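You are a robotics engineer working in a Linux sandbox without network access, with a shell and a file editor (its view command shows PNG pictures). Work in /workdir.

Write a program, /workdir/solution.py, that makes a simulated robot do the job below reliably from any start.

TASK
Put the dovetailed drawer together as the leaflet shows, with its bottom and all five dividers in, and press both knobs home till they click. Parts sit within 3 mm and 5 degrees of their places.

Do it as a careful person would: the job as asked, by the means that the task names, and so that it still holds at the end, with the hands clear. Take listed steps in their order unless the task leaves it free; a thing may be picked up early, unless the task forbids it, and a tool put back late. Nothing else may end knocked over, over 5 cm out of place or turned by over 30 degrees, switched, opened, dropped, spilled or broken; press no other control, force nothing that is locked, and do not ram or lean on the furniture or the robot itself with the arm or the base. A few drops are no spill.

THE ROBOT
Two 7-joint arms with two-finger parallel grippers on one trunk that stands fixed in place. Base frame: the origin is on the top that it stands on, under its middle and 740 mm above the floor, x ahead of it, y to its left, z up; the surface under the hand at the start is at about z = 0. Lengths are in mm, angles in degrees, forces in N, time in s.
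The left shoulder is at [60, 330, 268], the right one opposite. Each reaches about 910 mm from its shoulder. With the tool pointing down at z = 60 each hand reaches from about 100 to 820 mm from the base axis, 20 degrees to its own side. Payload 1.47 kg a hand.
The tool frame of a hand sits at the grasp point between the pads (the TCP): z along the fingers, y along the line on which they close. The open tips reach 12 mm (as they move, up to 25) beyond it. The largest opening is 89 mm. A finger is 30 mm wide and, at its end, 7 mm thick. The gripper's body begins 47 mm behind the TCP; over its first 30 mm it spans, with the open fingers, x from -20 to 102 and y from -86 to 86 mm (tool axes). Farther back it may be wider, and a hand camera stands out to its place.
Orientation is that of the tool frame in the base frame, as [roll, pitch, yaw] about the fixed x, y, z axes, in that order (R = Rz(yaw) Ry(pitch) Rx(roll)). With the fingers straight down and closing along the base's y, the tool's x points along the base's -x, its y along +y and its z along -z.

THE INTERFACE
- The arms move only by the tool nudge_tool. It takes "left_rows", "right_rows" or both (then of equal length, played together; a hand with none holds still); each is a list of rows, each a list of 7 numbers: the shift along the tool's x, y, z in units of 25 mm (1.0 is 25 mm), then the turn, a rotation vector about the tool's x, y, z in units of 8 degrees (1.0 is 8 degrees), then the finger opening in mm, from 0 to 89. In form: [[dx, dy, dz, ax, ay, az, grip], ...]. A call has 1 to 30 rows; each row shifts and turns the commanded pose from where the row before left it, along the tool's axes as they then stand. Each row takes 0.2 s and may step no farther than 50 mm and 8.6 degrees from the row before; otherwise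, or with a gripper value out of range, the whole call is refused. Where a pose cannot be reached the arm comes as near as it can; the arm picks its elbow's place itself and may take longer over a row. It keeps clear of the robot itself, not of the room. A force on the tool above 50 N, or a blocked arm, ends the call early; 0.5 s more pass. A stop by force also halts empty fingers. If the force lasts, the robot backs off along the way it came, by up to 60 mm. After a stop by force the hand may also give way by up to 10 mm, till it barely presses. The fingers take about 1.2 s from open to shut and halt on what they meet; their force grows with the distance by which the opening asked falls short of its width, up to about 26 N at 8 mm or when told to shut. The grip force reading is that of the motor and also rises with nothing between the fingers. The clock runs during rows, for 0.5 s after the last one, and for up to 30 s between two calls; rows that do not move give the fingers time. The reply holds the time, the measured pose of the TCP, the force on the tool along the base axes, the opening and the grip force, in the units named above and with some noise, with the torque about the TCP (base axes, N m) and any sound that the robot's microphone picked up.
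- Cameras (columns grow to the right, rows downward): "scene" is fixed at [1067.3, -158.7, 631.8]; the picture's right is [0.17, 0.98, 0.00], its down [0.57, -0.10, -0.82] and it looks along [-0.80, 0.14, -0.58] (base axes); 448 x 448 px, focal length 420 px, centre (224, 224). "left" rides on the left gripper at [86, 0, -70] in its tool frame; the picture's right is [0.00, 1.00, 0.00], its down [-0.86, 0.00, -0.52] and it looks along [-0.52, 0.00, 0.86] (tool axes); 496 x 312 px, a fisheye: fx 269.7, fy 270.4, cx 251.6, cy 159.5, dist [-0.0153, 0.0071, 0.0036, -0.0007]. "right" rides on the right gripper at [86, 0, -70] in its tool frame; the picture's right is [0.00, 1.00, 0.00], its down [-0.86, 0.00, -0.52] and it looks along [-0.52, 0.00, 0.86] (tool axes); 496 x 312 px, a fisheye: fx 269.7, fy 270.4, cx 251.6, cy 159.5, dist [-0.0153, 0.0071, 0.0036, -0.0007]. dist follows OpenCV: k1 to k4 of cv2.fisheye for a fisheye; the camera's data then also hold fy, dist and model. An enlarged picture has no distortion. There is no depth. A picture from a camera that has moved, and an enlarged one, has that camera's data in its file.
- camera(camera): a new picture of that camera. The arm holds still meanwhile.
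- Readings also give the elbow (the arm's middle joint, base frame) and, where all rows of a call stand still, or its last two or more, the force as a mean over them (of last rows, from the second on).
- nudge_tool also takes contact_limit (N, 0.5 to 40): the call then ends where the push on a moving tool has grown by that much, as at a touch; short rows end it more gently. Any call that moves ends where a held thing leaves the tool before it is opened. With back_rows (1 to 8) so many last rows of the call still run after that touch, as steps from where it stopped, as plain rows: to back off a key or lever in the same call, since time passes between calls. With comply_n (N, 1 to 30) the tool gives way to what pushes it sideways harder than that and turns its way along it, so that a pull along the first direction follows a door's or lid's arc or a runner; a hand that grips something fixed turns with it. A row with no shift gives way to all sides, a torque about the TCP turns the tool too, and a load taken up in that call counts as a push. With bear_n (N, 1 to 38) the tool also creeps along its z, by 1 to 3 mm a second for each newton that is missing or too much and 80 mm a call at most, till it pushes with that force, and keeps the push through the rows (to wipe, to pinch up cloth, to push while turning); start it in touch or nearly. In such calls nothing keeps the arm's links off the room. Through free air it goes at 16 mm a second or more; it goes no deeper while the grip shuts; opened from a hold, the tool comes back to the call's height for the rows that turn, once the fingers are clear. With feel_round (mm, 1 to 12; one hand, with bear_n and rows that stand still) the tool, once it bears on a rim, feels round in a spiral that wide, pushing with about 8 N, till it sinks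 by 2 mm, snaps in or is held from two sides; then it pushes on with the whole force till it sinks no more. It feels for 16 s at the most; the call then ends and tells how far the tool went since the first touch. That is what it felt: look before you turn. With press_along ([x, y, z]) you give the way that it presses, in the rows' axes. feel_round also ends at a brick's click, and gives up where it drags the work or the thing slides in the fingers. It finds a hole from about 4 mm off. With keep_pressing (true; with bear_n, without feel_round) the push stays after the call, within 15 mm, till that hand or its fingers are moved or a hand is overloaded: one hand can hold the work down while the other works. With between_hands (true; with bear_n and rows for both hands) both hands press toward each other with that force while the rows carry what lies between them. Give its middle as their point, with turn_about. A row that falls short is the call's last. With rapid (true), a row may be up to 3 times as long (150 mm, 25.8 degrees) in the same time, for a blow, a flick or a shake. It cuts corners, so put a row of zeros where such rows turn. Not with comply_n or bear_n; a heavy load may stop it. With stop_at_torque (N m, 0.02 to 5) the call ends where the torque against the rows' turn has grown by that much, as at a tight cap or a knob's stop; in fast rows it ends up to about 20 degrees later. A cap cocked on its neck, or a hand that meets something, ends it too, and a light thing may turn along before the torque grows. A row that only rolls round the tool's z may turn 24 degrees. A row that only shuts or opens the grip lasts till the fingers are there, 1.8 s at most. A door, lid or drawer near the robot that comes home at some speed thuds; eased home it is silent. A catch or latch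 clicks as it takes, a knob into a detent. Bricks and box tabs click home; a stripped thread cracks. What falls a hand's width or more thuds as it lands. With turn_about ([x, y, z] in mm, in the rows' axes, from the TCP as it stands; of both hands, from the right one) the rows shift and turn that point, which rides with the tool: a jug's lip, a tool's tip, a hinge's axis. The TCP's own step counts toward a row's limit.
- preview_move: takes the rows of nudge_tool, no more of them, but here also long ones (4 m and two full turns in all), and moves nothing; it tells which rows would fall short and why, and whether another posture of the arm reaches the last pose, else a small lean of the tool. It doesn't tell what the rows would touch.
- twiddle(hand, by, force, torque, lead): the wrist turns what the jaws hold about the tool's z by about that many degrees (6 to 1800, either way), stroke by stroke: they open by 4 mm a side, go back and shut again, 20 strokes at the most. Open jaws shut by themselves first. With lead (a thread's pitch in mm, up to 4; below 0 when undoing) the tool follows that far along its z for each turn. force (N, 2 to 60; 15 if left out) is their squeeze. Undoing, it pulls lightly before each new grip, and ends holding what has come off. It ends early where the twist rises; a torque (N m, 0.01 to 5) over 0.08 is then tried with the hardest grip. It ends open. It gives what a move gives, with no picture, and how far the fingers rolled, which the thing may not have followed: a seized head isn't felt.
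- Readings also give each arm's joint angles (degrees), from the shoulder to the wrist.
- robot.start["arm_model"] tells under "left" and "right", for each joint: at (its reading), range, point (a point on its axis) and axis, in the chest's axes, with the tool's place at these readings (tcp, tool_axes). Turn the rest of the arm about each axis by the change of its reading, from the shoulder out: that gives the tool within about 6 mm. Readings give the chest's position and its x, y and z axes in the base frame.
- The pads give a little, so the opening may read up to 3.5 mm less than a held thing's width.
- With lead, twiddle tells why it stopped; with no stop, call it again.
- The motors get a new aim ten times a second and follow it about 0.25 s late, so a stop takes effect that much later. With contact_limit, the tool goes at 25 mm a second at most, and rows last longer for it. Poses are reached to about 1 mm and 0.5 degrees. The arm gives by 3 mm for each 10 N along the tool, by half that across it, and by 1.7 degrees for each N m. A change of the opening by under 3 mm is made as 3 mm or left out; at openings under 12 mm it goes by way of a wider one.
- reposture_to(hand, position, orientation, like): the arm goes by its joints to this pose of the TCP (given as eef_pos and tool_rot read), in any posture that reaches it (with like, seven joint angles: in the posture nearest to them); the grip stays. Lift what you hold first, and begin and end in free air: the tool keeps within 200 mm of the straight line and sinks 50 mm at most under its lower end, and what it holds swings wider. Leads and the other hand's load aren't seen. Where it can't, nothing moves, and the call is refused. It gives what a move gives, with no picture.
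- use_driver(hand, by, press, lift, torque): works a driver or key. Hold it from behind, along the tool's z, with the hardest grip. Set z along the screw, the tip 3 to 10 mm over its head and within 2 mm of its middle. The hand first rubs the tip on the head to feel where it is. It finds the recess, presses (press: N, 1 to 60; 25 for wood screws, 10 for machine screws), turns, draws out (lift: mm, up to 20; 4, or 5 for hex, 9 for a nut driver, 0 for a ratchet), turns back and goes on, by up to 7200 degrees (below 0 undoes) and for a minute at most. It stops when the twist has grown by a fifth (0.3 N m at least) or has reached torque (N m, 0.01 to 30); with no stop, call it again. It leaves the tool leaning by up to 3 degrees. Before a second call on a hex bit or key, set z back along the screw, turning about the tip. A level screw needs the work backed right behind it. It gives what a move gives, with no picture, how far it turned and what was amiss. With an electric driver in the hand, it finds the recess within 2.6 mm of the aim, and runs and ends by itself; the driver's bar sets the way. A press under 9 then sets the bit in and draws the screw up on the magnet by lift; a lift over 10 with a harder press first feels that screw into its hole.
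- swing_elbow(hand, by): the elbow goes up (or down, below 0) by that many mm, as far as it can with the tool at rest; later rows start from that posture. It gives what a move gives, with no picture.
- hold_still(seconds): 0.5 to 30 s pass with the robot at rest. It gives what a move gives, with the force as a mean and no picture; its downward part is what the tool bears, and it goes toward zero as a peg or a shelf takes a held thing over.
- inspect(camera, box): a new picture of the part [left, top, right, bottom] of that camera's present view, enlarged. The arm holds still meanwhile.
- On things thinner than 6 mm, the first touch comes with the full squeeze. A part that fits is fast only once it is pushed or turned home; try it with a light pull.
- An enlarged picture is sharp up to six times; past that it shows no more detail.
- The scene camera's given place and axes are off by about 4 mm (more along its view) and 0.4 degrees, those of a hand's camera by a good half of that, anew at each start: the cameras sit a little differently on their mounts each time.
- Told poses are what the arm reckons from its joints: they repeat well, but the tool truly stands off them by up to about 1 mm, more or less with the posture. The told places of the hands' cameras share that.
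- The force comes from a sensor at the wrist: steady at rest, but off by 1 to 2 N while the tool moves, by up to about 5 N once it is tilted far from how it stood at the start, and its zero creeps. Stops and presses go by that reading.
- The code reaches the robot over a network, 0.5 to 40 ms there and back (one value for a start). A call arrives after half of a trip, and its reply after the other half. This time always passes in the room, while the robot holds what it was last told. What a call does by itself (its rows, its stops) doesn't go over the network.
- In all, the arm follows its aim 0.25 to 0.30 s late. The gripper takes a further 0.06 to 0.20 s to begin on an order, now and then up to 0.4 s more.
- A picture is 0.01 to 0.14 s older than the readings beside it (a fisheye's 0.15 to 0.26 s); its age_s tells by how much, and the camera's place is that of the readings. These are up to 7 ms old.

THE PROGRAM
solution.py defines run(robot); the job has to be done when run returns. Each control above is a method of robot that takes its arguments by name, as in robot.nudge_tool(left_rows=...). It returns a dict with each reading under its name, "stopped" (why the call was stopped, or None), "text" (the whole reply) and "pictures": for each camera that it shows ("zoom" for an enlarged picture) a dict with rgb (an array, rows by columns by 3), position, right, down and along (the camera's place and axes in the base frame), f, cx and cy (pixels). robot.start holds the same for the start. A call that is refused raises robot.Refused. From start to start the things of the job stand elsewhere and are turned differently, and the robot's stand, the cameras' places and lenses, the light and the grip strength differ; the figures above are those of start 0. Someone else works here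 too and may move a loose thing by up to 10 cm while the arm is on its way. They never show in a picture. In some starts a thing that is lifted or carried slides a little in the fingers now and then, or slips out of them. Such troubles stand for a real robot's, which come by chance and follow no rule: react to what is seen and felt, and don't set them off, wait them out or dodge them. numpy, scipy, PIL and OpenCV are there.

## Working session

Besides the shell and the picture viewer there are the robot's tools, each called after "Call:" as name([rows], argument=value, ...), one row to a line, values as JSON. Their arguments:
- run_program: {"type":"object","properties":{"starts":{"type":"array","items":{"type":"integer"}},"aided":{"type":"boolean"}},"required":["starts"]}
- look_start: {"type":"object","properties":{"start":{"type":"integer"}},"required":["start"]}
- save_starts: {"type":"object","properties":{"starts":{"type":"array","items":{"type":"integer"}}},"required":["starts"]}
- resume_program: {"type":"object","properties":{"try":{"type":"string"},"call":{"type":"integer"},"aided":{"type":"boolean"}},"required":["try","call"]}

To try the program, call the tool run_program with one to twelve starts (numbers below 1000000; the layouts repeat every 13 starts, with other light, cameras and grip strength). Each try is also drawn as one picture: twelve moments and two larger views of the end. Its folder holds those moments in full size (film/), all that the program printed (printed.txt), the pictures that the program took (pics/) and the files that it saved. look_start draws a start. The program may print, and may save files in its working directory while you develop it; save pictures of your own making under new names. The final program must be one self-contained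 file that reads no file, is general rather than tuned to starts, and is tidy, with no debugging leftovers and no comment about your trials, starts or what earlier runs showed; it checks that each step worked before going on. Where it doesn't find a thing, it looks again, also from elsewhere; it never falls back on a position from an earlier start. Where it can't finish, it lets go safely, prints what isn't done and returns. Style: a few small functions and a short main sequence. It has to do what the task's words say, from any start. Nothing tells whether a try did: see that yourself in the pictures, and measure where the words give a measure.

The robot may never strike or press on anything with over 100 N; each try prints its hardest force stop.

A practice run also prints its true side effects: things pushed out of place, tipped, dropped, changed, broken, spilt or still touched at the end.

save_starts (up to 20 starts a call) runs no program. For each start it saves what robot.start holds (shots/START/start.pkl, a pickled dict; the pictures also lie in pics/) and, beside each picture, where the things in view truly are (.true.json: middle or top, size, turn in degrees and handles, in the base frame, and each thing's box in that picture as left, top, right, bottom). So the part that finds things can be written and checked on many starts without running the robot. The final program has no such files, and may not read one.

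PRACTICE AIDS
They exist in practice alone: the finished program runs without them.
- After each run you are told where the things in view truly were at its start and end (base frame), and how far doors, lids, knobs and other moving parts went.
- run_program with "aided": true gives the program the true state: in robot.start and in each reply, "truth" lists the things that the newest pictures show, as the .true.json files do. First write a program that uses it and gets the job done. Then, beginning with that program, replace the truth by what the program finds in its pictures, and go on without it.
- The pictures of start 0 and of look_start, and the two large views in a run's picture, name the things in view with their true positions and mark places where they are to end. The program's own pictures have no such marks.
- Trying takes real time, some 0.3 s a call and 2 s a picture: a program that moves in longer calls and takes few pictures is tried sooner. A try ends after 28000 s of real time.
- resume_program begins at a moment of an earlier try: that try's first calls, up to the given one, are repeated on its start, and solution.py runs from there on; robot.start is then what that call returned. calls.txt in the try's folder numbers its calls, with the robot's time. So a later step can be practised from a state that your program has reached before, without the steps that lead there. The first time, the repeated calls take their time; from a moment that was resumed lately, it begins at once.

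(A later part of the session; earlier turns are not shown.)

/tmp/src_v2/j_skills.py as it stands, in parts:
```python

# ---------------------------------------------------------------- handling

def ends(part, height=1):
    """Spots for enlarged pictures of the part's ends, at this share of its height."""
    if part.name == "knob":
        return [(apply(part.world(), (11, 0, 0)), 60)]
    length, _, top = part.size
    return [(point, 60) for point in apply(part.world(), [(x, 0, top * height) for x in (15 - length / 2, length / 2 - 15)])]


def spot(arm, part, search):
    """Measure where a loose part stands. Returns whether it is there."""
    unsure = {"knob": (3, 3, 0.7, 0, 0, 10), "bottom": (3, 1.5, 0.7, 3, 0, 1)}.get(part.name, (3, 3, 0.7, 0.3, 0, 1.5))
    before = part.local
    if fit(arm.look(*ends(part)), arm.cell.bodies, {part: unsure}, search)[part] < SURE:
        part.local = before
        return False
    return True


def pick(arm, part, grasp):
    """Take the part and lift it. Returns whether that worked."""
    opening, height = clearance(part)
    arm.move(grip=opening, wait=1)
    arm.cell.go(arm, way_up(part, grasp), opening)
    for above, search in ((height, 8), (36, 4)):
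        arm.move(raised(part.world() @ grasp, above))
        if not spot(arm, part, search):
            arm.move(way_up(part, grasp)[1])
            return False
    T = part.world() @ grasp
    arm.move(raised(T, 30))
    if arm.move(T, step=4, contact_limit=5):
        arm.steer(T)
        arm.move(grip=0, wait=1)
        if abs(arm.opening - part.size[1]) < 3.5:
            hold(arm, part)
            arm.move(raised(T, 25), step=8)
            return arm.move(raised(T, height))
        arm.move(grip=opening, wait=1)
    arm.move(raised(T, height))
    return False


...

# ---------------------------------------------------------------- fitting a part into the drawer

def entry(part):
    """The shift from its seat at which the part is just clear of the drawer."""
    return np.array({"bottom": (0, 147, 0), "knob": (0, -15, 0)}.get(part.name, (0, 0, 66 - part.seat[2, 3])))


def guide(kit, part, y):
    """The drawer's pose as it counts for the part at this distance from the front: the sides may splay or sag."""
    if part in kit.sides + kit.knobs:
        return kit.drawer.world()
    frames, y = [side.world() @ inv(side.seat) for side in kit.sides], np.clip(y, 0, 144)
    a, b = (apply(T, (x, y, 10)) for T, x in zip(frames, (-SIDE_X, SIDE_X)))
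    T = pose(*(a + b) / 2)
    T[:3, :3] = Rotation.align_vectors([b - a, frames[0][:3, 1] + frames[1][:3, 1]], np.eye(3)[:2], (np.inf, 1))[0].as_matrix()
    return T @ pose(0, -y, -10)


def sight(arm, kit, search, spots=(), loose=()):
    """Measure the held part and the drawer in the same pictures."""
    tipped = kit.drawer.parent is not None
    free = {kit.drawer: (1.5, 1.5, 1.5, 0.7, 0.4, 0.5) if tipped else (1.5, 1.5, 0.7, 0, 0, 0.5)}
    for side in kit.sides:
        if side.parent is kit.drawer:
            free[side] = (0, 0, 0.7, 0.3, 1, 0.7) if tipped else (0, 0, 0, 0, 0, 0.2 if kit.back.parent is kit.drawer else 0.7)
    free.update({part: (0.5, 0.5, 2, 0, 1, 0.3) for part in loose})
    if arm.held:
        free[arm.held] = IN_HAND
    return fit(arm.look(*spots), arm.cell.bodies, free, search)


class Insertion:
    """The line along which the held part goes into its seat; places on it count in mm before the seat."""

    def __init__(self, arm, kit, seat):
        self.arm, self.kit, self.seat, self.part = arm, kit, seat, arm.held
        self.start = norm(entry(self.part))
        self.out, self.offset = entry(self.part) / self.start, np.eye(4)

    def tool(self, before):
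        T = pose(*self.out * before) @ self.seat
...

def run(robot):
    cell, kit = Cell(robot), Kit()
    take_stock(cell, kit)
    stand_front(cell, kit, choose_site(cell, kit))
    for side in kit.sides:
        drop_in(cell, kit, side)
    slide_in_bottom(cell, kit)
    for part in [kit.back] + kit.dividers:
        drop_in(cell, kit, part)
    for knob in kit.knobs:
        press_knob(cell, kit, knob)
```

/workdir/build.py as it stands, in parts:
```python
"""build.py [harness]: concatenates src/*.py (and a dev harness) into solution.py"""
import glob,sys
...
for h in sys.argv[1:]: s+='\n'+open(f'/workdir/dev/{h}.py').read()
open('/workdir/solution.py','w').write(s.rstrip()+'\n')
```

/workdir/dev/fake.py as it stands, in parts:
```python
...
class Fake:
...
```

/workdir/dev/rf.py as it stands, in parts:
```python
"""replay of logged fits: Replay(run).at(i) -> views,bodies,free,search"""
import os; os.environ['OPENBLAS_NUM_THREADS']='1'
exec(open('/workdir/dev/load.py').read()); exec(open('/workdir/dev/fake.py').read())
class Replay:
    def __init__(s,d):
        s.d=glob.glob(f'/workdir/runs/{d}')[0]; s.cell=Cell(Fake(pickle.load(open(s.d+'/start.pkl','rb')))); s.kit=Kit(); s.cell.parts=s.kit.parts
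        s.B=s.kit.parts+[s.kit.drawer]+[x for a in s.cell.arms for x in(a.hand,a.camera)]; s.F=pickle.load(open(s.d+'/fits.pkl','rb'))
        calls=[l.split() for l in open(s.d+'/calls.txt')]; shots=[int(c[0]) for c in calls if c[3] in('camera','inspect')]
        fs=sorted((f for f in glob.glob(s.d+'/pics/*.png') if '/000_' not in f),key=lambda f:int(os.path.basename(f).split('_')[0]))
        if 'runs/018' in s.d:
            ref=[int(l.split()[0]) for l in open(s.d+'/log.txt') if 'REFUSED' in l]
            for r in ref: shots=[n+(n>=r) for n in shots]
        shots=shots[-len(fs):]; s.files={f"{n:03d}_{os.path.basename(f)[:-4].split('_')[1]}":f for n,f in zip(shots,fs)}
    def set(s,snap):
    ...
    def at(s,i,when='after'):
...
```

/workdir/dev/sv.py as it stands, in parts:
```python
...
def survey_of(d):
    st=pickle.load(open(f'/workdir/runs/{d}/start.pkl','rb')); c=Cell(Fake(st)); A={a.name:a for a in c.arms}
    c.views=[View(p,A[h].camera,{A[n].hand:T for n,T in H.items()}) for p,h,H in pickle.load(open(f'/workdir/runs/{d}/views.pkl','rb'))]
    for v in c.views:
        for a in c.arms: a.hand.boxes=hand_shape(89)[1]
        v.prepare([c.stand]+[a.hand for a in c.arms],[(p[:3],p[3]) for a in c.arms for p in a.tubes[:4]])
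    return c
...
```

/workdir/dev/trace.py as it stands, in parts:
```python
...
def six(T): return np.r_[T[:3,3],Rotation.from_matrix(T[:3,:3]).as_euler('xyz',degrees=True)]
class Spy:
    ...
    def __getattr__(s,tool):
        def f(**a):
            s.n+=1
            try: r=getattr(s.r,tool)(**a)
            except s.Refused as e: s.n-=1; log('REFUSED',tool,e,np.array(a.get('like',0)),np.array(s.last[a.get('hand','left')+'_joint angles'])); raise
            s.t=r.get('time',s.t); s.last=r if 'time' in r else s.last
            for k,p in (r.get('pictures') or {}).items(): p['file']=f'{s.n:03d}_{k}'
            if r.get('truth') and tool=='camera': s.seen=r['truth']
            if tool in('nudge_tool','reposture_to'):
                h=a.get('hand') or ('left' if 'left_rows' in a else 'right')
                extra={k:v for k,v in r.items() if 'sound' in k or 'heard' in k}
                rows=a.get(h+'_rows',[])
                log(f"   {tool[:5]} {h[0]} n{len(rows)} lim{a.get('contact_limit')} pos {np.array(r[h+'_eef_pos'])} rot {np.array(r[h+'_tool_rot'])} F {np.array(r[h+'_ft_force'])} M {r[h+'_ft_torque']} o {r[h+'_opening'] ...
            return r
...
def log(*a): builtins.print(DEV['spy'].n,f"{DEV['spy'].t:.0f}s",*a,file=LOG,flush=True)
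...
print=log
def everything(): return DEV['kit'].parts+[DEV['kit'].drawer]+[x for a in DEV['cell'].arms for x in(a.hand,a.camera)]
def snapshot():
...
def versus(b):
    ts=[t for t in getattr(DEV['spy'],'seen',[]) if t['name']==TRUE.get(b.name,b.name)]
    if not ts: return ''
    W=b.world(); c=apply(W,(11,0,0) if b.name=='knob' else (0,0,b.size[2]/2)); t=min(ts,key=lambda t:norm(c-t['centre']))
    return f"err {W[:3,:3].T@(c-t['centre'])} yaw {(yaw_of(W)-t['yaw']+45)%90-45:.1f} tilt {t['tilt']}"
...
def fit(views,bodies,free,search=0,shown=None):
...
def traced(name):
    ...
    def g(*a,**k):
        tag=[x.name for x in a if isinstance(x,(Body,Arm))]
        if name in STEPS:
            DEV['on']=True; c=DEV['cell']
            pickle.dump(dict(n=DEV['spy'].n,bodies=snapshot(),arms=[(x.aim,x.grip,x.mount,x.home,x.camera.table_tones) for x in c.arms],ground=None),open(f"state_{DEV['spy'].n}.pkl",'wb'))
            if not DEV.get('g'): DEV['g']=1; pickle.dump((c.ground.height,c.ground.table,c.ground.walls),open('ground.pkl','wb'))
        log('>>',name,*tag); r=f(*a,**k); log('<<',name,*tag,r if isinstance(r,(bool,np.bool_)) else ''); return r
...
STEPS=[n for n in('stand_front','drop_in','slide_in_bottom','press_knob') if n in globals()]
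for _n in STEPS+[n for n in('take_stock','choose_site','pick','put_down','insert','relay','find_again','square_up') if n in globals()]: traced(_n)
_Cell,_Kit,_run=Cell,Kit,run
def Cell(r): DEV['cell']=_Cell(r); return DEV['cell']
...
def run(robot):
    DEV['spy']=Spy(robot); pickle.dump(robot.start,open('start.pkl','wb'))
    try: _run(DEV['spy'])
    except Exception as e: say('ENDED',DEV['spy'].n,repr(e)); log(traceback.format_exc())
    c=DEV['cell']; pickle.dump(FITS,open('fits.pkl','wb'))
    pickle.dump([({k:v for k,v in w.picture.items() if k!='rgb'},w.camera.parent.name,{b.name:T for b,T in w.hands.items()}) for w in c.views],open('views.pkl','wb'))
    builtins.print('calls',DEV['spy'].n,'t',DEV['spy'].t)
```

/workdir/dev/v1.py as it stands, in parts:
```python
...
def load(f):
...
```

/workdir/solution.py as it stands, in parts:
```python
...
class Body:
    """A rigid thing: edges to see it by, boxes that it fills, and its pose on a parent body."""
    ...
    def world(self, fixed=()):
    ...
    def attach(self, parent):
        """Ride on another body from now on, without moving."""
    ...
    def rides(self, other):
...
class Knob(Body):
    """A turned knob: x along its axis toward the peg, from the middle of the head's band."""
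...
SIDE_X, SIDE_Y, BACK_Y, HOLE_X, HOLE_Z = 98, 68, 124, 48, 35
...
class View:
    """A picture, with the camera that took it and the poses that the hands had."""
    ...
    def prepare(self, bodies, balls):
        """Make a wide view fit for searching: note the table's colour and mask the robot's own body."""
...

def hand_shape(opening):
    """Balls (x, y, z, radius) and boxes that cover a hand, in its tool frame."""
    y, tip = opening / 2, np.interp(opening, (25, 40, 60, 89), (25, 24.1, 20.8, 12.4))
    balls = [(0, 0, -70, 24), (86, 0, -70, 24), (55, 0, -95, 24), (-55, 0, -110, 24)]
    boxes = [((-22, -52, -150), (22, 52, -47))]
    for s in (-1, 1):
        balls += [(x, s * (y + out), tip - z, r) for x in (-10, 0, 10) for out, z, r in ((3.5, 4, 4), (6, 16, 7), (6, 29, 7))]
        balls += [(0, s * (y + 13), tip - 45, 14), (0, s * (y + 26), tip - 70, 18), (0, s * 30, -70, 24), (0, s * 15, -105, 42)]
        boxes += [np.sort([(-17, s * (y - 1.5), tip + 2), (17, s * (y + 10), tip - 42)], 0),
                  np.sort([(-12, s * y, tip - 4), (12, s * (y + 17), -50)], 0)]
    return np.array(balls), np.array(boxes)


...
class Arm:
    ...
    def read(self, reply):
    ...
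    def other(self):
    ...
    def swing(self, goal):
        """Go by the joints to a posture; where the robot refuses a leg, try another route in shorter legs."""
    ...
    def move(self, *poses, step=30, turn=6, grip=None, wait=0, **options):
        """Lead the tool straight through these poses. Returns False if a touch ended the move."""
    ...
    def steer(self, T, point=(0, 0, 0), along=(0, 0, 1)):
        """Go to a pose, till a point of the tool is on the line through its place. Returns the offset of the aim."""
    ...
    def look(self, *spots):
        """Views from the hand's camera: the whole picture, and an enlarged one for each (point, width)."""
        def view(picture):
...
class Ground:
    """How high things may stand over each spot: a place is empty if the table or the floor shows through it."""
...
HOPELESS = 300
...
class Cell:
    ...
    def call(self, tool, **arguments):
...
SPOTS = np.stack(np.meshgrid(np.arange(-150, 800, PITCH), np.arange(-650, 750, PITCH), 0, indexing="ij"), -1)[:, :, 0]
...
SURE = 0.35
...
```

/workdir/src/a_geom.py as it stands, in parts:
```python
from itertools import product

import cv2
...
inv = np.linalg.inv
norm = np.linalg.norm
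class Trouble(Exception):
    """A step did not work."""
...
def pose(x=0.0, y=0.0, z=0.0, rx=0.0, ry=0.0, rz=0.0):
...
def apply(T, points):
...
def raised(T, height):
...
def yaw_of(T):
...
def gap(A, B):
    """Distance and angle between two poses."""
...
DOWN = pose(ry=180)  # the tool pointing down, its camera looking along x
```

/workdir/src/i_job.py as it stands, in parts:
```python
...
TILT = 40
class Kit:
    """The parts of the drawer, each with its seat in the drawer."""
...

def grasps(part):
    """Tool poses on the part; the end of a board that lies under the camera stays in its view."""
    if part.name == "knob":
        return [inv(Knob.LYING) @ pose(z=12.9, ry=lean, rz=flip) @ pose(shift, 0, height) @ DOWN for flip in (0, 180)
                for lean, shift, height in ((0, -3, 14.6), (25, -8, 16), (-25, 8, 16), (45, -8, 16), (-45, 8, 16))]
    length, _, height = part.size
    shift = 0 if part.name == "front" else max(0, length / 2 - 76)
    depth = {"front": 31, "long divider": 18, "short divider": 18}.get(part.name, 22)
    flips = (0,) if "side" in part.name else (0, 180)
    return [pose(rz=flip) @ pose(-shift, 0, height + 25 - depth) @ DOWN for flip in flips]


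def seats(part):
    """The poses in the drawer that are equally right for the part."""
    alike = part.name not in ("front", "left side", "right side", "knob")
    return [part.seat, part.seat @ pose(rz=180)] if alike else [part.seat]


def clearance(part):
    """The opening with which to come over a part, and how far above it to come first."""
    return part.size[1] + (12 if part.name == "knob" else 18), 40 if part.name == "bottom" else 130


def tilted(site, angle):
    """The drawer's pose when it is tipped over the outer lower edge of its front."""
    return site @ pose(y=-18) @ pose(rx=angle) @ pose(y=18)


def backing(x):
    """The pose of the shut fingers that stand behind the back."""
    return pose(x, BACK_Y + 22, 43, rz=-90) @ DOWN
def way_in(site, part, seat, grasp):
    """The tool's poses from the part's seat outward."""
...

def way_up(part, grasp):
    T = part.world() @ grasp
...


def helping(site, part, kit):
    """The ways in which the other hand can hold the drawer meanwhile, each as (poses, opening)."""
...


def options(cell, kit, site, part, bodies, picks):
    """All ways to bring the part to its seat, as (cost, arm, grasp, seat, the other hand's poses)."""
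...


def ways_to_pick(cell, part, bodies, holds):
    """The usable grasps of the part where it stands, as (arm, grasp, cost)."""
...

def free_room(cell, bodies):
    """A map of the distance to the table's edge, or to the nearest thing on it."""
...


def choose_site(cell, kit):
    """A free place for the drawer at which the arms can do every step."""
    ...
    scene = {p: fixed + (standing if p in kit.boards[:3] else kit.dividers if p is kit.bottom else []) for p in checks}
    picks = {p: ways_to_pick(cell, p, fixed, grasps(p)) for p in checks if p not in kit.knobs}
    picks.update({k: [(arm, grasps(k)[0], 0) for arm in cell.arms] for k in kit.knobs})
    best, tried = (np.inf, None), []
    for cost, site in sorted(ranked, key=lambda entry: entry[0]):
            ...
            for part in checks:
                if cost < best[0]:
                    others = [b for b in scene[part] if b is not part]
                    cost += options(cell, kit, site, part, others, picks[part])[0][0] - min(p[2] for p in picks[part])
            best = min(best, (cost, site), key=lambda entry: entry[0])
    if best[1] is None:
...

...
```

```bash
cd /workdir && python3 - <<'E'
def sub(f,a,b,n=1):
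    s=open(f).read(); assert s.count(a)>=1,(f,a); open(f,'w').write(s.replace(a,b,n))
def cut(f,a,b,new):
    s=open(f).read(); i=s.index(a); j=s.index(b,i) if b else len(s); open(f,'w').write(s[:i]+new+s[j:])
sub('src/a_geom.py','from itertools import product\n','from collections import namedtuple\nfrom itertools import product\n')
sub('src/d_chain.py','''def hand_shape(opening):''','''def tip_reach(opening):
    """How far the fingertips reach beyond the TCP."""
    return np.interp(opening, (25, 40, 60, 89), (25, 24.1, 20.8, 12.4))


def hand_shape(opening):''')
sub('src/d_chain.py','''opening / 2, np.interp(opening, (25, 40, 60, 89), (25, 24.1, 20.8, 12.4))''','opening / 2, tip_reach(opening)')
f='src/i_job.py'
cut(f,'def grasps(part)','def seats(part)','''def grasps(part):
    """Tool poses on the part with which it can be set in; the end of a board that lies under the camera stays in view."""
    if part.name == "knob":
        return holds(part)[:1]
    length, _, height = part.size
    shift = 0 if part.name == "front" else max(0, length / 2 - 76)
    depth = {"front": 31, "long divider": 18, "short divider": 18}.get(part.name, 22)
    flips = (0,) if "side" in part.name else (0, 180)
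    return [pose(rz=flip) @ pose(-shift, 0, height + 25 - depth) @ DOWN for flip in flips]


def holds(part):
    """Tool poses on the part with which it can be taken from above, as it now stands or lies."""
    if part.name == "knob":
        return [inv(Knob.LYING) @ pose(z=12.9, ry=lean, rz=flip) @ pose(shift, 0, height) @ DOWN for flip in (0, 180)
                for lean, shift, height in ((0, -3, 14.6), (25, -8, 16), (-25, 8, 16), (45, -8, 16), (-45, 8, 16))]
    length, thickness, height = part.size
    found = grasps(part) + [pose(z=height, rx=180) @ grasp for grasp in grasps(part)]
    for end, face, flip in product((-1, 1), (90, -90), (0, 180)) if height < 80 else ():
        over = max(tip_reach(height) + 0.7 - thickness / 2, 18)
        found.append(pose(end * (length / 2 - 18), 0, height / 2, rx=face) @ pose(z=over, rz=flip) @ DOWN)
    return [hold for hold in found if (part.world() @ hold)[2, 2] < -0.68]


def span(part, hold):
    """The part's width between the fingers."""
    return part.size[1 if abs(hold[1, 1]) > 0.7 else 2]


''')
cut(f,'def clearance(part)','def tilted(','')
cut(f,'def way_up(','def helping(','''def way_up(part, hold):
    """The tool's poses from a hold to where it is free of the part, and the opening for that way."""
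    T = part.world() @ hold
    return [T, T @ pose(z=-40 if part.name == "bottom" else -130)], span(part, hold) + (12 if part.name == "knob" else 18)


''')
cut(f,'def options(','def free_room(','''def ways_to_pick(cell, part, bodies):
    """The usable holds of the part where it is, as (cost, arm, hold)."""
    others = [b for b in bodies if b is not part]
    picks = [(arm.plan(*way_up(part, hold), bodies=others, other_q=arm.other.home)[0], arm, hold)
             for arm in cell.arms for hold in holds(part)]
    return sorted((pick for pick in picks if pick[0] < HOPELESS), key=lambda pick: pick[0])


Way = namedtuple("Way", "cost picker hold arm grasp seat aid", defaults=[None] * 6)


def best_way(cell, kit, site, part, bodies, picks):
    """The cheapest way to bring the part to its seat; where the picker's hold won't do, the other hand takes over."""
    best = Way(HOPELESS)
    for (pick_cost, picker, hold), grasp in product(picks, grasps(part)):
        direct = np.allclose(hold, grasp)
        if pick_cost + 2 > best.cost or not direct and (part.name == "knob" or hold[:3, 2] @ grasp[:3, 2] > 0.5):
            continue
        arm = picker if direct else picker.other
        aids = [(*arm.other.plan(poses, opening, bodies=bodies, other_q=arm.home), poses)
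                for poses, opening in helping(site, part, kit)] or [(0, [arm.other.home], None)]
        aid_cost, aid_path, aid = min(aids, key=lambda a: a[0])
        for seat in seats(part) if pick_cost + aid_cost < best.cost else ():
            cost, _ = arm.plan(way_in(site, part, seat, grasp), part.size[1] + 6, bodies=bodies, other_q=aid_path[0])
            best = min(best, Way(pick_cost + aid_cost + cost, picker, hold, arm, grasp, seat, aid), key=lambda w: w.cost)
    return best


''')
sub(f,'''    picks = {p: ways_to_pick(cell, p, fixed, grasps(p)) for p in checks if p not in kit.knobs}
    picks.update({k: [(arm, grasps(k)[0], 0) for arm in cell.arms] for k in kit.knobs})
''','''    picks = {p: ways_to_pick(cell, p, fixed) for p in checks if p not in kit.knobs}
    picks.update({k: [(0, arm, grasps(k)[0]) for arm in cell.arms] for k in kit.knobs})
''')
sub(f,'''                if cost < best[0]:
                    others = [b for b in scene[part] if b is not part]
                    cost += options(cell, kit, site, part, others, picks[part])[0][0] - min(p[2] for p in picks[part])
''','''                if cost < best[0] and picks[part]:
                    others = [b for b in scene[part] if b is not part]
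                    cost += best_way(cell, kit, site, part, others, picks[part]).cost - picks[part][0][0]
''')
open('src/j_hands.py','w').write('''

# ---------------------------------------------------------------- handling

IN_HAND = 2, 1, 2, 0.3, 1, 0.3


def ends(part, height=1):
    """Spots for enlarged pictures of the part's ends, at this share of its height."""
    if part.name == "knob":
        return [(apply(part.world(), (15, 0, 0)), 60)]
    length, _, top = part.size
    return [(point, 60) for point in apply(part.world(), [(x, 0, top * height) for x in (15 - length / 2, length / 2 - 15)])]


def spot(arm, part, search):
    """Measure where a loose part stands."""
    unsure = {"knob": (3, 3, 0.7, 0, 0, 10), "bottom": (3, 1.5, 0.7, 3, 0, 1)}.get(part.name, (3, 3, 0.7, 0.3, 0, 1.5))
    before, upright = part.local, part.world()[2, 2]
    if fit(arm.look(*ends(part, (1 + upright) / 2)), arm.cell.bodies, {part: unsure}, search)[part] < SURE:
        part.local = before
        raise Trouble(f"the {part.name} is not where it was")


def close_on(arm, part, hold):
    """Go the last way in to a hold, and shut the fingers on the part."""
    T = part.world() @ hold
    arm.move(T @ pose(z=-30))
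    if not arm.move(T, step=3, contact_limit=5) and gap(T, arm.hand.local)[0] > 3:
        raise Trouble(f"the fingers meet something on their way to the {part.name}")
    offset = arm.steer(T, along=T[:3, 2])
    arm.move(grip=0, wait=1)
    if abs(arm.opening - span(part, hold)) > 3.5:
        raise Trouble(f"the fingers have missed the {part.name}")
    return offset


def take(arm, part):
    """Note that the part is now between the fingers, which have centred it."""
    part.attach(arm.hand)
    across = part.local[:3, 1 + np.argmax(abs(part.local[1, 1:3]))]
    square = np.eye(4)
    square[:3, :3] = Rotation.align_vectors([(0, np.sign(across[1]), 0)], [across])[0].as_matrix()
    part.local = pose(y=-apply(square @ part.local, part.middle)[1]) @ square @ part.local
    part.pivot, arm.held = pose(z=-14) @ part.local, part


def let_go(arm, parent=None):
    part, arm.held = arm.held, None
    part.attach(parent)
    part.pivot = Knob.LYING if part.name == "knob" else pose(72, 0, -10) if "side" in part.name and parent else np.eye(4)
    arm.move(grip=arm.opening + 12, wait=1)


def pick(arm, part, hold):
    """Take the part and lift it."""
    way, opening = way_up(part, hold)
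    arm.move(grip=opening, wait=1)
    arm.cell.go(arm, way, opening)
    spot(arm, part, 8)
    arm.move(part.world() @ hold @ pose(z=-36))
    spot(arm, part, 4)
    close_on(arm, part, hold)
    take(arm, part)
    if not (arm.move(arm.aim @ pose(z=-25), step=6) and arm.move(arm.aim @ inv(way[0]) @ way[1] @ pose(z=25))):
        raise Trouble(f"the {part.name} does not come up")


def put_down(arm, goal):
    """Stand the held part on the table."""
    part = arm.held
    grasp = inv(part.local)
    arm.cell.go(arm, [goal @ grasp, raised(goal @ grasp, 130)], part.size[1] + 12)
    fit(arm.look(*ends(part)), arm.cell.bodies, {part: IN_HAND}, 6)
    T = goal @ inv(part.local)
    arm.move(raised(T, 130), raised(T, 12))
    if arm.move(raised(T, -10), step=1.2, contact_limit=3):
        raise Trouble(f"the {part.name} did not meet the table")
    let_go(arm)
    part.local = goal @ pose(*(inv(goal) @ part.local)[:2, 3])
    arm.move(raised(arm.aim, 130))
    spot(arm, part, 6)


def meeting(giver, grasp):
    """The posture in which the giver best offers its part for this grasp of the other hand."""
    part, taker, best = giver.held, giver.other, (HOPELESS, None)
    inward = -90 * np.sign(giver.chain.point[0, 1])
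    for place, turn, dip, roll in product(((400, 0, 300), (330, 0, 400), (470, 0, 380)), (0, 35, -35), (0, 45), range(0, 360, 90)):
        T = pose(*place, rz=inward + turn) @ pose(ry=90 + dip) @ pose(rz=roll) @ pose(*-(part.local @ grasp)[:3, 3] / 2)
        U = T @ part.local @ grasp
        if best[0] > 3 and U[1, 2] * inward < 0 and U[2, 2] < 0.1:
            cost, path = giver.plan([T, T @ pose(z=-70)], giver.opening + 12, other_q=taker.home)
            if cost < best[0]:
                cost += taker.plan([U, U @ pose(z=-70)], part.size[1] + 18, other_q=path[0])[0]
                best = min(best, (cost, path[0]), key=lambda entry: entry[0])
    if best[1] is None:
        raise Trouble(f"the hands cannot meet with the {part.name}")
    return best[1]


def hand_over(giver, grasp):
    """Pass the held part to the other hand."""
    part, taker, cell = giver.held, giver.other, giver.cell
    giver.swing(meeting(giver, grasp))
    giver.busy, opening = True, part.size[1] + 18
    taker.move(grip=opening, wait=1)
    cell.go(taker, [part.world() @ grasp @ pose(z=z) for z in (0, -70)], opening)
    for back, search in ((70, 8), (36, 4)):
        taker.move(part.world() @ grasp @ pose(z=-back))
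        fit(taker.look(*ends(part)), cell.bodies, {part: (2, 2, 2, 0.5, 1, 0.5)}, search)
    close_on(taker, part, grasp)
    let_go(giver)
    take(taker, part)
    giver.move(giver.aim @ pose(z=-70))
    giver.busy = False
''')
open('src/k_fit.py','w').write('''

# ---------------------------------------------------------------- fitting a part into the drawer

def entry(part):
    """The shift from its seat at which the part is just clear of the drawer."""
    return np.array({"bottom": (0, 147, 0), "knob": (0, -15, 0)}.get(part.name, (0, 0, 66 - part.seat[2, 3])))


def guide(kit, part, y):
    """The drawer's pose as it counts for the part at this distance from the front: the sides may splay or sag."""
    if part in kit.sides + kit.knobs:
        return kit.drawer.world()
    frames, y = [side.world() @ inv(side.seat) for side in kit.sides], np.clip(y, 0, 144)
    a, b = (apply(T, (x, y, 10)) for T, x in zip(frames, (-SIDE_X, SIDE_X)))
    weights = (1, np.inf) if part.name in ("bottom", "short divider") else (np.inf, 1)
    T = pose(*(a + b) / 2)
    T[:3, :3] = Rotation.align_vectors([b - a, frames[0][:3, 1] + frames[1][:3, 1]], np.eye(3)[:2], weights)[0].as_matrix()
    return T @ pose(0, -y, -10)


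def sight(arm, kit, search, spots=(), loose=()):
    """Measure the held part and the drawer in the same pictures, with the other hand's too if it looks on."""
    tipped, views = kit.drawer.parent is not None, arm.look(*spots)
    free = {kit.drawer: (1.5, 1.5, 1.5, 0.7, 0.4, 0.5) if tipped else (1.5, 1.5, 0.7, 0, 0, 0.5)}
    if arm.other.busy:
        free[arm.other.witness] = 1.5, 1.5, 1.5, 0.3, 0.3, 0.3
        views += arm.other.look(*spots, camera=arm.other.witness)
    for side in kit.sides:
        if side.parent is kit.drawer:
            free[side] = (0, 0, 0.7, 0.3, 1, 0.7) if tipped else (0, 0, 0, 0, 0, 0.2 if kit.back.parent is kit.drawer else 0.7)
    free.update({part: (0.5, 0.5, 2, 0, 1, 0.3) for part in loose})
    if arm.held:
        free[arm.held] = IN_HAND
    return fit(views, arm.cell.bodies, free, search)


class Insertion:
    """The line along which the held part goes into its seat; places on it count in mm before the seat."""

    def __init__(self, arm, kit, seat):
        self.arm, self.kit, self.seat, self.part = arm, kit, seat, arm.held
        self.start = norm(entry(self.part))
        self.out, self.offset = entry(self.part) / self.start, np.eye(4)

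    def tool(self, before):
        T = pose(*self.out * before) @ self.seat
        return guide(self.kit, self.part, T[1, 3]) @ T @ inv(self.part.local)

    def left(self):
        return (inv(guide(self.kit, self.part, self.seat[1, 3])) @ self.part.world() - self.seat)[:3, 3] @ self.out

    def line_up(self):
        """Stand the part just before the entry, by what the cameras see of both."""
        lead = apply(self.part.local, (29, 0, 0) if self.part.name == "knob" else (0, 0, 0))
        for search in (4, 0, 0):
            sight(self.arm, self.kit, search, ends(self.part, 0))
            T = self.tool(self.start)
            change = norm(apply(T, lead) - apply(self.arm.hand.local, lead))
            self.offset = self.arm.steer(T, lead, self.kit.drawer.world()[:3, :3] @ self.out)
            if change < 1.5 and not search:
                break

    def go(self, before, step, limit=None):
        options = {"contact_limit": limit} if limit else {}
        return self.arm.move(self.offset @ self.tool(before), step=step, **options)

    def feel(self):
        """Bear lightly where the part has caught, and go from side to side. Returns whether it has sunk."""
        caught = self.left()
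        for width in (0.8, 1.5, 2.2):
            T = self.arm.aim
            self.arm.move(*[T @ pose(y=y) for y in (width, -width, 0)], step=0.3, bear_n=3)
            print("FEEL", round(caught, 1), round(self.left(), 1), self.arm.force)
            if self.left() < caught - 2:
                return True
        return False

    def push(self):
        """Go on to the seat. Returns whether the part got there."""
        for _ in range(4):
            self.go(-8, 1.2, 5)
            print("LEFT", self.part.name, round(self.left(), 1), self.arm.force)
            if self.left() < 2 or not self.feel():
                break
        return self.left() < 2

    def slide_home(self):
        self.go(self.start + 12, 30)
        for _ in range(4):
            self.line_up()
            if self.push():
                return self.release()
            self.go(self.start, 4)
        raise Trouble(f"the {self.part.name} does not go in")

    def release(self):
        let_go(self.arm, self.kit.drawer)
        self.part.local = inv(self.kit.drawer.world()) @ guide(self.kit, self.part, self.seat[1, 3]) @ self.seat
''')
open('src/l_steps.py','w').write('''

# ---------------------------------------------------------------- the steps of the leaflet

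def fetch(cell, kit, part):
    """Get the part into a hand that can bring it to its seat."""
    def plan():
        bodies = [b for b in cell.bodies if b is not part]
        return best_way(cell, kit, kit.drawer.world(), part, bodies, ways_to_pick(cell, part, bodies))

    way = plan()
    if way.cost > 30 and part.name == "knob":
        relay(cell, kit, part)
        way = plan()
    if way.arm is None:
        raise Trouble(f"no arm can bring the {part.name} to its place")
    pick(way.picker, part, way.hold)
    if way.picker is not way.arm:
        hand_over(way.picker, way.grasp)
    return way


def relay(cell, kit, knob):
    """Lay a knob at a free spot from which it can be taken to its hole."""
    site = kit.drawer.world()
    ghost = Body("site", boxes=[((-116, -75, 0), (116, 150, 62))], local=site)
    bodies, upright = [b for b in cell.bodies if b is not knob], grasps(knob)[0]
    user = best_way(cell, kit, site, knob, [cell.stand, cell.top], [(0, arm, upright) for arm in cell.arms]).arm
    spots = cell.ground.SPOTS[::4, ::4].reshape(-1, 3)
    room = cell.ground.at(free_room(cell, [p for p in cell.parts if p is not knob] + [ghost]), spots)
    order = np.argsort(np.maximum(60 - room, 0) * 10 + norm(spots - (380, 0.4 * user.chain.point[0, 1], 0), axis=1))
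    picks, best = ways_to_pick(cell, knob, bodies)[:3], (HOPELESS, None, None, None)
    for goal in (pose(*s, rz=yaw_of(site) + 90 + yaw) @ Knob.LYING for s in spots[order[:8]] for yaw in (0, 60, -60)):
        cost = lambda arm, hold: arm.plan([goal @ hold, raised(goal @ hold, 130)], 37, bodies=bodies + [ghost], other_q=arm.other.home)[0]
        if picks and best[0] > 5 + picks[0][0] and (later := cost(user, upright)) < 10:
            best = min([best] + [(later + now + cost(arm, hold), arm, hold, goal) for now, arm, hold in picks], key=lambda b: b[0])
    _, arm, hold, goal = best
    if arm is None:
        raise Trouble("a knob lies where no arm can take it")
    pick(arm, knob, hold)
    put_down(arm, goal)


def stand_front(cell, kit, front):
    site = kit.drawer.world()
    for knob in kit.knobs:
        if (abs(apply(inv(site), knob.world()[:3, 3])[:2] - (0, 45)) < (145, 135)).all():
            relay(cell, kit, knob)
    put_down(fetch(cell, kit, front).arm, site @ front.seat)
    kit.drawer.local = front.world() @ inv(front.seat)
    front.attach(kit.drawer)


def drop_in(cell, kit, part):
    way, site = fetch(cell, kit, part), kit.drawer.world()
    arm, T = way.arm, site @ way.seat
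    cell.go(arm, way_in(site, part, way.seat, inv(part.local)), part.size[1] + 6)
    sight(arm, kit, 6)
    line = Insertion(arm, kit, way.seat)
    line.go(line.start + 12, 30)
    cell.watch(arm, T[:3, 3] * (1, 1, 0) + (0, 0, 65), (yaw_of(T) + 90, yaw_of(T) - 90))
    line.slide_home()
    arm.move(raised(arm.aim, 70))
    sight(arm, kit, 4, ends(part), [part])
    arm.move(raised(arm.aim, 60))
    arm.other.busy = False


def slide_in_bottom(cell, kit, part):
    way, site = fetch(cell, kit, part), kit.drawer.world()
    arm, holder = way.arm, way.arm.other
    grasp, path = inv(site @ kit.front.seat) @ way.aid[1], way_in(site, part, way.seat, inv(part.local))
    cell.go(arm, path, 12)
    arm.busy = True
    holder.move(grip=36, wait=1)
    cell.go(holder, way.aid, 36)
    sight(holder, kit, 5)
    site = kit.drawer.world()
    offset = close_on(holder, kit.front, grasp)
    kit.drawer.attach(holder.hand)
    holder.busy, holder.held = True, kit.drawer
    arc = [offset @ tilted(site, angle) @ kit.front.seat @ grasp for angle in range(0, TILT + 1, 2)]
    holder.move(*arc)
    for side in kit.sides:
        side.local = side.local @ inv(side.pivot) @ pose(ry=2) @ side.pivot
    for search in (6, 3):
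        sight(arm, kit, search, [(apply(side.world(), (76, 0, 25)), 80) for side in kit.sides])
    line = Insertion(arm, kit, way.seat)
    line.slide_home()
    line.go(50, 10)
    sight(arm, kit, 4, ends(part), [part])
    arm.move(*path[1:])
    holder.move(*arc[::-1])
    let_go(holder)
    kit.drawer.local, part.local = pose(*kit.drawer.local[:2, 3], rz=yaw_of(kit.drawer.local)), way.seat
    for side in kit.sides:
        side.local = side.seat
    holder.move(raised(holder.aim, 130))
    sight(holder, kit, 5)
    arm.busy = holder.busy = False


def press_knob(cell, kit, knob):
    way, site = fetch(cell, kit, knob), kit.drawer.world()
    arm, backer, path = way.arm, way.arm.other, way_in(site, knob, way.seat, inv(knob.local))
    cell.go(arm, path, 25)
    sight(arm, kit, 6)
    line = Insertion(arm, kit, way.seat)
    line.go(25, 20)
    cell.watch(arm, apply(site @ way.seat, (10, 0, 0)), (yaw_of(site) + 15, yaw_of(site) + 165))
    line.line_up()
    line.go(0, 0.7, 2.5)
    print("LEFT", round(line.left(), 1), arm.force)
    sight(arm, kit, 3, ends(knob))
    arm.busy = backer.busy = True
    backer.move(grip=0, wait=1)
    cell.go(backer, way.aid, 0)
    arm.busy = False
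    sight(backer, kit, 4)
    T = kit.drawer.world() @ backing(way.seat[0, 3])
    backer.move(raised(T, 60) @ pose(x=4))
    backer.move(T @ pose(x=4), step=4, contact_limit=5)
    backer.steer(T)
    backer.busy = False
    sight(arm, kit, 4, ends(knob))
    for before in np.arange(int(line.left()), -14, -1.0):
        line.go(before, 1)
        print("KNOB", before, round(line.left(), 1), site[:3, :3].T @ arm.force, site[:3, :3].T @ backer.force)
        if norm(arm.force) > 36:
            break
    line.go(0, 3)
    sight(arm, kit, 4, ends(knob))
    line.release()
    arm.move(*path[1:])
    backer.move(T @ pose(x=4), raised(T, 130))
    sight(arm, kit, 4, ends(knob))


def leaflet(kit):
    """The steps in their order, each with its part."""
    return ([(stand_front, kit.front)] + [(drop_in, side) for side in kit.sides] + [(slide_in_bottom, kit.bottom)]
            + [(drop_in, part) for part in [kit.back] + kit.dividers] + [(press_knob, knob) for knob in kit.knobs])


def assemble(cell, kit):
    for step, part in leaflet(kit):
        if part.parent is not kit.drawer:
            step(cell, kit, part)


def run(robot):
    cell, kit = Cell(robot), Kit()
    take_stock(cell, kit)
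    kit.drawer.local = choose_site(cell, kit)
    assemble(cell, kit)
''')
import os; os.remove('src/j_skills.py')
# ---- harness
f='dev/trace.py'
sub(f,"[x for a in DEV['cell'].arms for x in(a.hand,a.camera)]","[x for a in DEV['cell'].arms for x in(a.hand,a.camera,a.witness)]")
sub('dev/rf.py',"for x in(a.hand,a.camera)]","for x in(a.hand,a.camera,a.witness)]")
sub(f,"pickle.dump((c.ground.height,c.ground.table,c.ground.walls),open('ground.pkl','wb'))","pickle.dump({k:v.astype(np.float32) if v.dtype==float else v for k,v in c.ground.__dict__.items()},open('ground.pkl','wb'))")
sub(f,"'pick','put_down','insert','relay'","'pick','put_down','hand_over','meeting','relay'")
sub(f,"c=apply(W,(11,0,0) if b.name=='knob' else (0,0,b.size[2]/2))","c=apply(W,(11,0,0) if b.name=='knob' else b.middle)")
sub(f,"    DEV['spy']=Spy(robot); pickle.dump(robot.start,open('start.pkl','wb'))\n","""    DEV['spy']=Spy(robot)
    if 'RESUME' in globals(): DEV['spy'].start=DEV['spy'].last=pickle.load(open(f'/workdir/runs/{RESUME[0]}/start.pkl','rb')); DEV['spy'].n=RESUME[1]
    pickle.dump(DEV['spy'].start,open('start.pkl','wb'))
""")
sub(f,"    try: _run(DEV['spy'])","    try: (resumed if 'RESUME' in globals() else _run)(DEV['spy'])")
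sub(f,"def run(robot):","""def resumed(robot):
    cell,kit=Cell(robot),Kit(); cell.parts=kit.parts; D=f'/workdir/runs/{RESUME[0]}'
    S=pickle.load(open(f'{D}/state_{RESUME[1]}.pkl','rb')); B=everything()
    for b,(T,p,pv,bx) in zip(B,S['bodies']): b.local,b.parent,b.pivot=T,None if p is None else B[p],pv
    for a,s in zip(cell.arms,S['arms']): a.aim,a.grip,a.mount,a.home,a.camera.table_tones=s
    cell.ground.__dict__.update({k:v.astype(float) if v.dtype==np.float32 else v for k,v in pickle.load(open(D+'/ground.pkl','rb')).items()})
    cell.call('hold_still',seconds=0.5); assemble(cell,kit)
def run(robot):""")
open('build.py','w').write('''"""build.py [harness | run:call]: concatenates src/*.py (and dev harnesses) into solution.py"""
import glob,sys
s=''.join(open(f).read() for f in sorted(glob.glob('/workdir/src/[a-z]_*.py')))
for h in sys.argv[1:]: s+='\\n'+(f'RESUME={h.split(":")[0]!r},{h.split(":")[1]}' if ':' in h else open(f'/workdir/dev/{h}.py').read())
open('/workdir/solution.py','w').write(s.rstrip()+'\\n')
''')
E
cat > dev/smoke.py <<'E'
"""smoke.py start: runs the built solution against a kinematic stand-in, with the stock taken from the cache"""
import os,sys; os.environ['OPENBLAS_NUM_THREADS']='1'
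S=int(sys.argv[1]); os.makedirs(f'/tmp/smoke{S}',exist_ok=True); os.chdir(f'/tmp/smoke{S}')
import pickle
exec(compile(open('/workdir/solution.py').read(),'/workdir/solution.py','exec'))
exec(open('/workdir/dev/fake.py').read())
D=f'/workdir/runs/014_start{S}'; st=pickle.load(open(D+'/start.pkl','rb'))
class F(Fake):
    def nudge_tool(s,left_rows=None,right_rows=None,**k):
        c=DEV['cell']; s.r['stopped']=None; s.r['text']=''; s.r['heard']=''
        for arm,rows in zip(c.arms,(left_rows,right_rows)):
            if not rows: continue
            if k.get('contact_limit')==3 and len(rows)>10:
                rows=rows[:-9]; s.r['stopped']='touch'
            if k.get('contact_limit',0)>25: s.r['heard']='click'
            Fake.nudge_tool(s,**{arm.name+'_rows':rows})
            T=pose(*s.r[arm.name+'_eef_pos'],*s.r[arm.name+'_tool_rot']); tip=apply(T,(0,0,22 ))
            for p in c.parts:
                if p.name!='rack' and any(((apply(inv(p.world()),tip)>lo-3)&(apply(inv(p.world()),tip)<hi+3)).all() for lo,hi in p.boxes): s.r[arm.name+'_opening']=max(rows[-1][6],span(p,inv(p.world())@T))
            if arm.held: s.r[arm.name+'_opening']=max(rows[-1][6],span(arm.held,inv(arm.held.local)) if arm.held.size else 18)
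        return s.r
    def hold_still(s,seconds): s.r['stopped']=None; return s.r
    def reposture_to(s,**k): s.r['stopped']=None; return Fake.reposture_to(s,**k)
    def camera(s,camera):
        a=[a for a in DEV['cell'].arms if a.name==camera][0]; T=a.hand.local@a.mount
        p=dict(s.start['pictures'][camera],position=T[:3,3],right=T[:3,0],down=T[:3,1],along=T[:3,2]); return dict(pictures={camera:p,'zoom':p})
    def inspect(s,camera,box): return s.camera(camera)
def take_stock(c,kit):
    A={a.name:a for a in c.arms}; c.parts=kit.parts
    c.views=[View(p,A[h].camera,{A[n].hand:T for n,T in H.items()}) for p,h,H in pickle.load(open(D+'/views.pkl','rb'))]
    for v in c.views: v.prepare([c.stand]+[a.hand for a in c.arms],[(p[:3],p[3]) for a in c.arms for p in a.tubes[:4]])
    for p,T in zip(kit.parts+[a.camera for a in c.arms],pickle.load(open(f'/tmp/stock_014_{S}.pkl','rb'))):
        if p is not kit.bottom: p.local=T
    c.ground=Ground(c.room,c.views,kit.parts)
    for a in c.arms: c.robot.r.set(a.name,a.home); a.read(c.robot.r.r); a.aim=a.hand.local
def _fit(views,bodies,free,search=0,shown=None): return {b:1 for b in (shown or [b for b in bodies if any(b.rides(f) for f in free) and len(b.points)])}
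_bw=best_way
def best_way(cell,kit,site,part,bodies,picks):
    w=_bw(cell,kit,site,part,bodies,picks)
    if DEV.get('on'): builtins.print(f'{part.name[:9]}:{w.cost:.0f}{w.picker.name[0] if w.arm else ""}{w.arm.name[0] if w.arm else ""}',end=' ')
    return w
_w=_Cell.watch
def watch(s,arm,*a): _w(s,arm,*a); builtins.print('' if arm.other.busy else 'NOWATCH',end='')
_Cell.watch=watch
import time; t0=time.time()
run(F(st)); builtins.print(S,'site',six(DEV['kit'].drawer.world()),f'{time.time()-t0:.0f}s'); os.system('grep -A30 Traceback log.txt | tail -12')
E
python3 build.py trace && ls /tmp/stock_014_* | wc -l && (python3 dev/smoke.py 27 > /tmp/o1 & python3 dev/smoke.py 34 > /tmp/o2; wait; cat /tmp/o1 /tmp/o2)
```

```text
11Traceback (most recent call last):
  File "<stdin>", line 6, in <module>
  File "<stdin>", line 2, in sub
AssertionError: ('src/d_chain.py', 'def hand_shape(opening):')
Traceback (most recent call last):
  File "/workdir/dev/smoke.py", line 37, in <module>
    _bw=best_way
        ^^^^^^^^
NameError: name 'best_way' is not defined. Did you mean: 'best_fit'?
Traceback (most recent call last):
  File "/workdir/dev/smoke.py", line 37, in <module>
    _bw=best_way
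        ^^^^^^^^
NameError: name 'best_way' is not defined. Did you mean: 'best_fit'?
```

```bash
cd /workdir && d=$(ls -td /tmp/bash_jobs.$UID/* | sed -n 2p); ls -la $d; grep -l "def meeting" -r /tmp --include=* 2>/dev/null | head
```

```text
total 112
drwxr-xr-x  8 agent agent  4096 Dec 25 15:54 .
drwxr-xr-x 22 root  root   4096 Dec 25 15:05 ..
-rw-r--r--  1 agent agent   304 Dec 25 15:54 build.py
drwxr-xr-x  2 agent agent  4096 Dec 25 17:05 dev
-rw-r--r--  1 agent agent   400 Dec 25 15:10 mont.py
drwxr-xr-x  2 agent agent  4096 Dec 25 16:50 pics
drwxr-xr-x 49 agent agent  4096 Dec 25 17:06 runs
drwxr-xr-x 15 agent agent  4096 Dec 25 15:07 shots
-rw-r--r--  1 agent agent   425 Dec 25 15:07 show.py
-rw-r--r--  1 agent agent 69566 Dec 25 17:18 solution.py
drwxr-xr-x  2 agent agent  4096 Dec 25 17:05 src
drwxr-xr-x  3 agent agent  4096 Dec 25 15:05 start0
```

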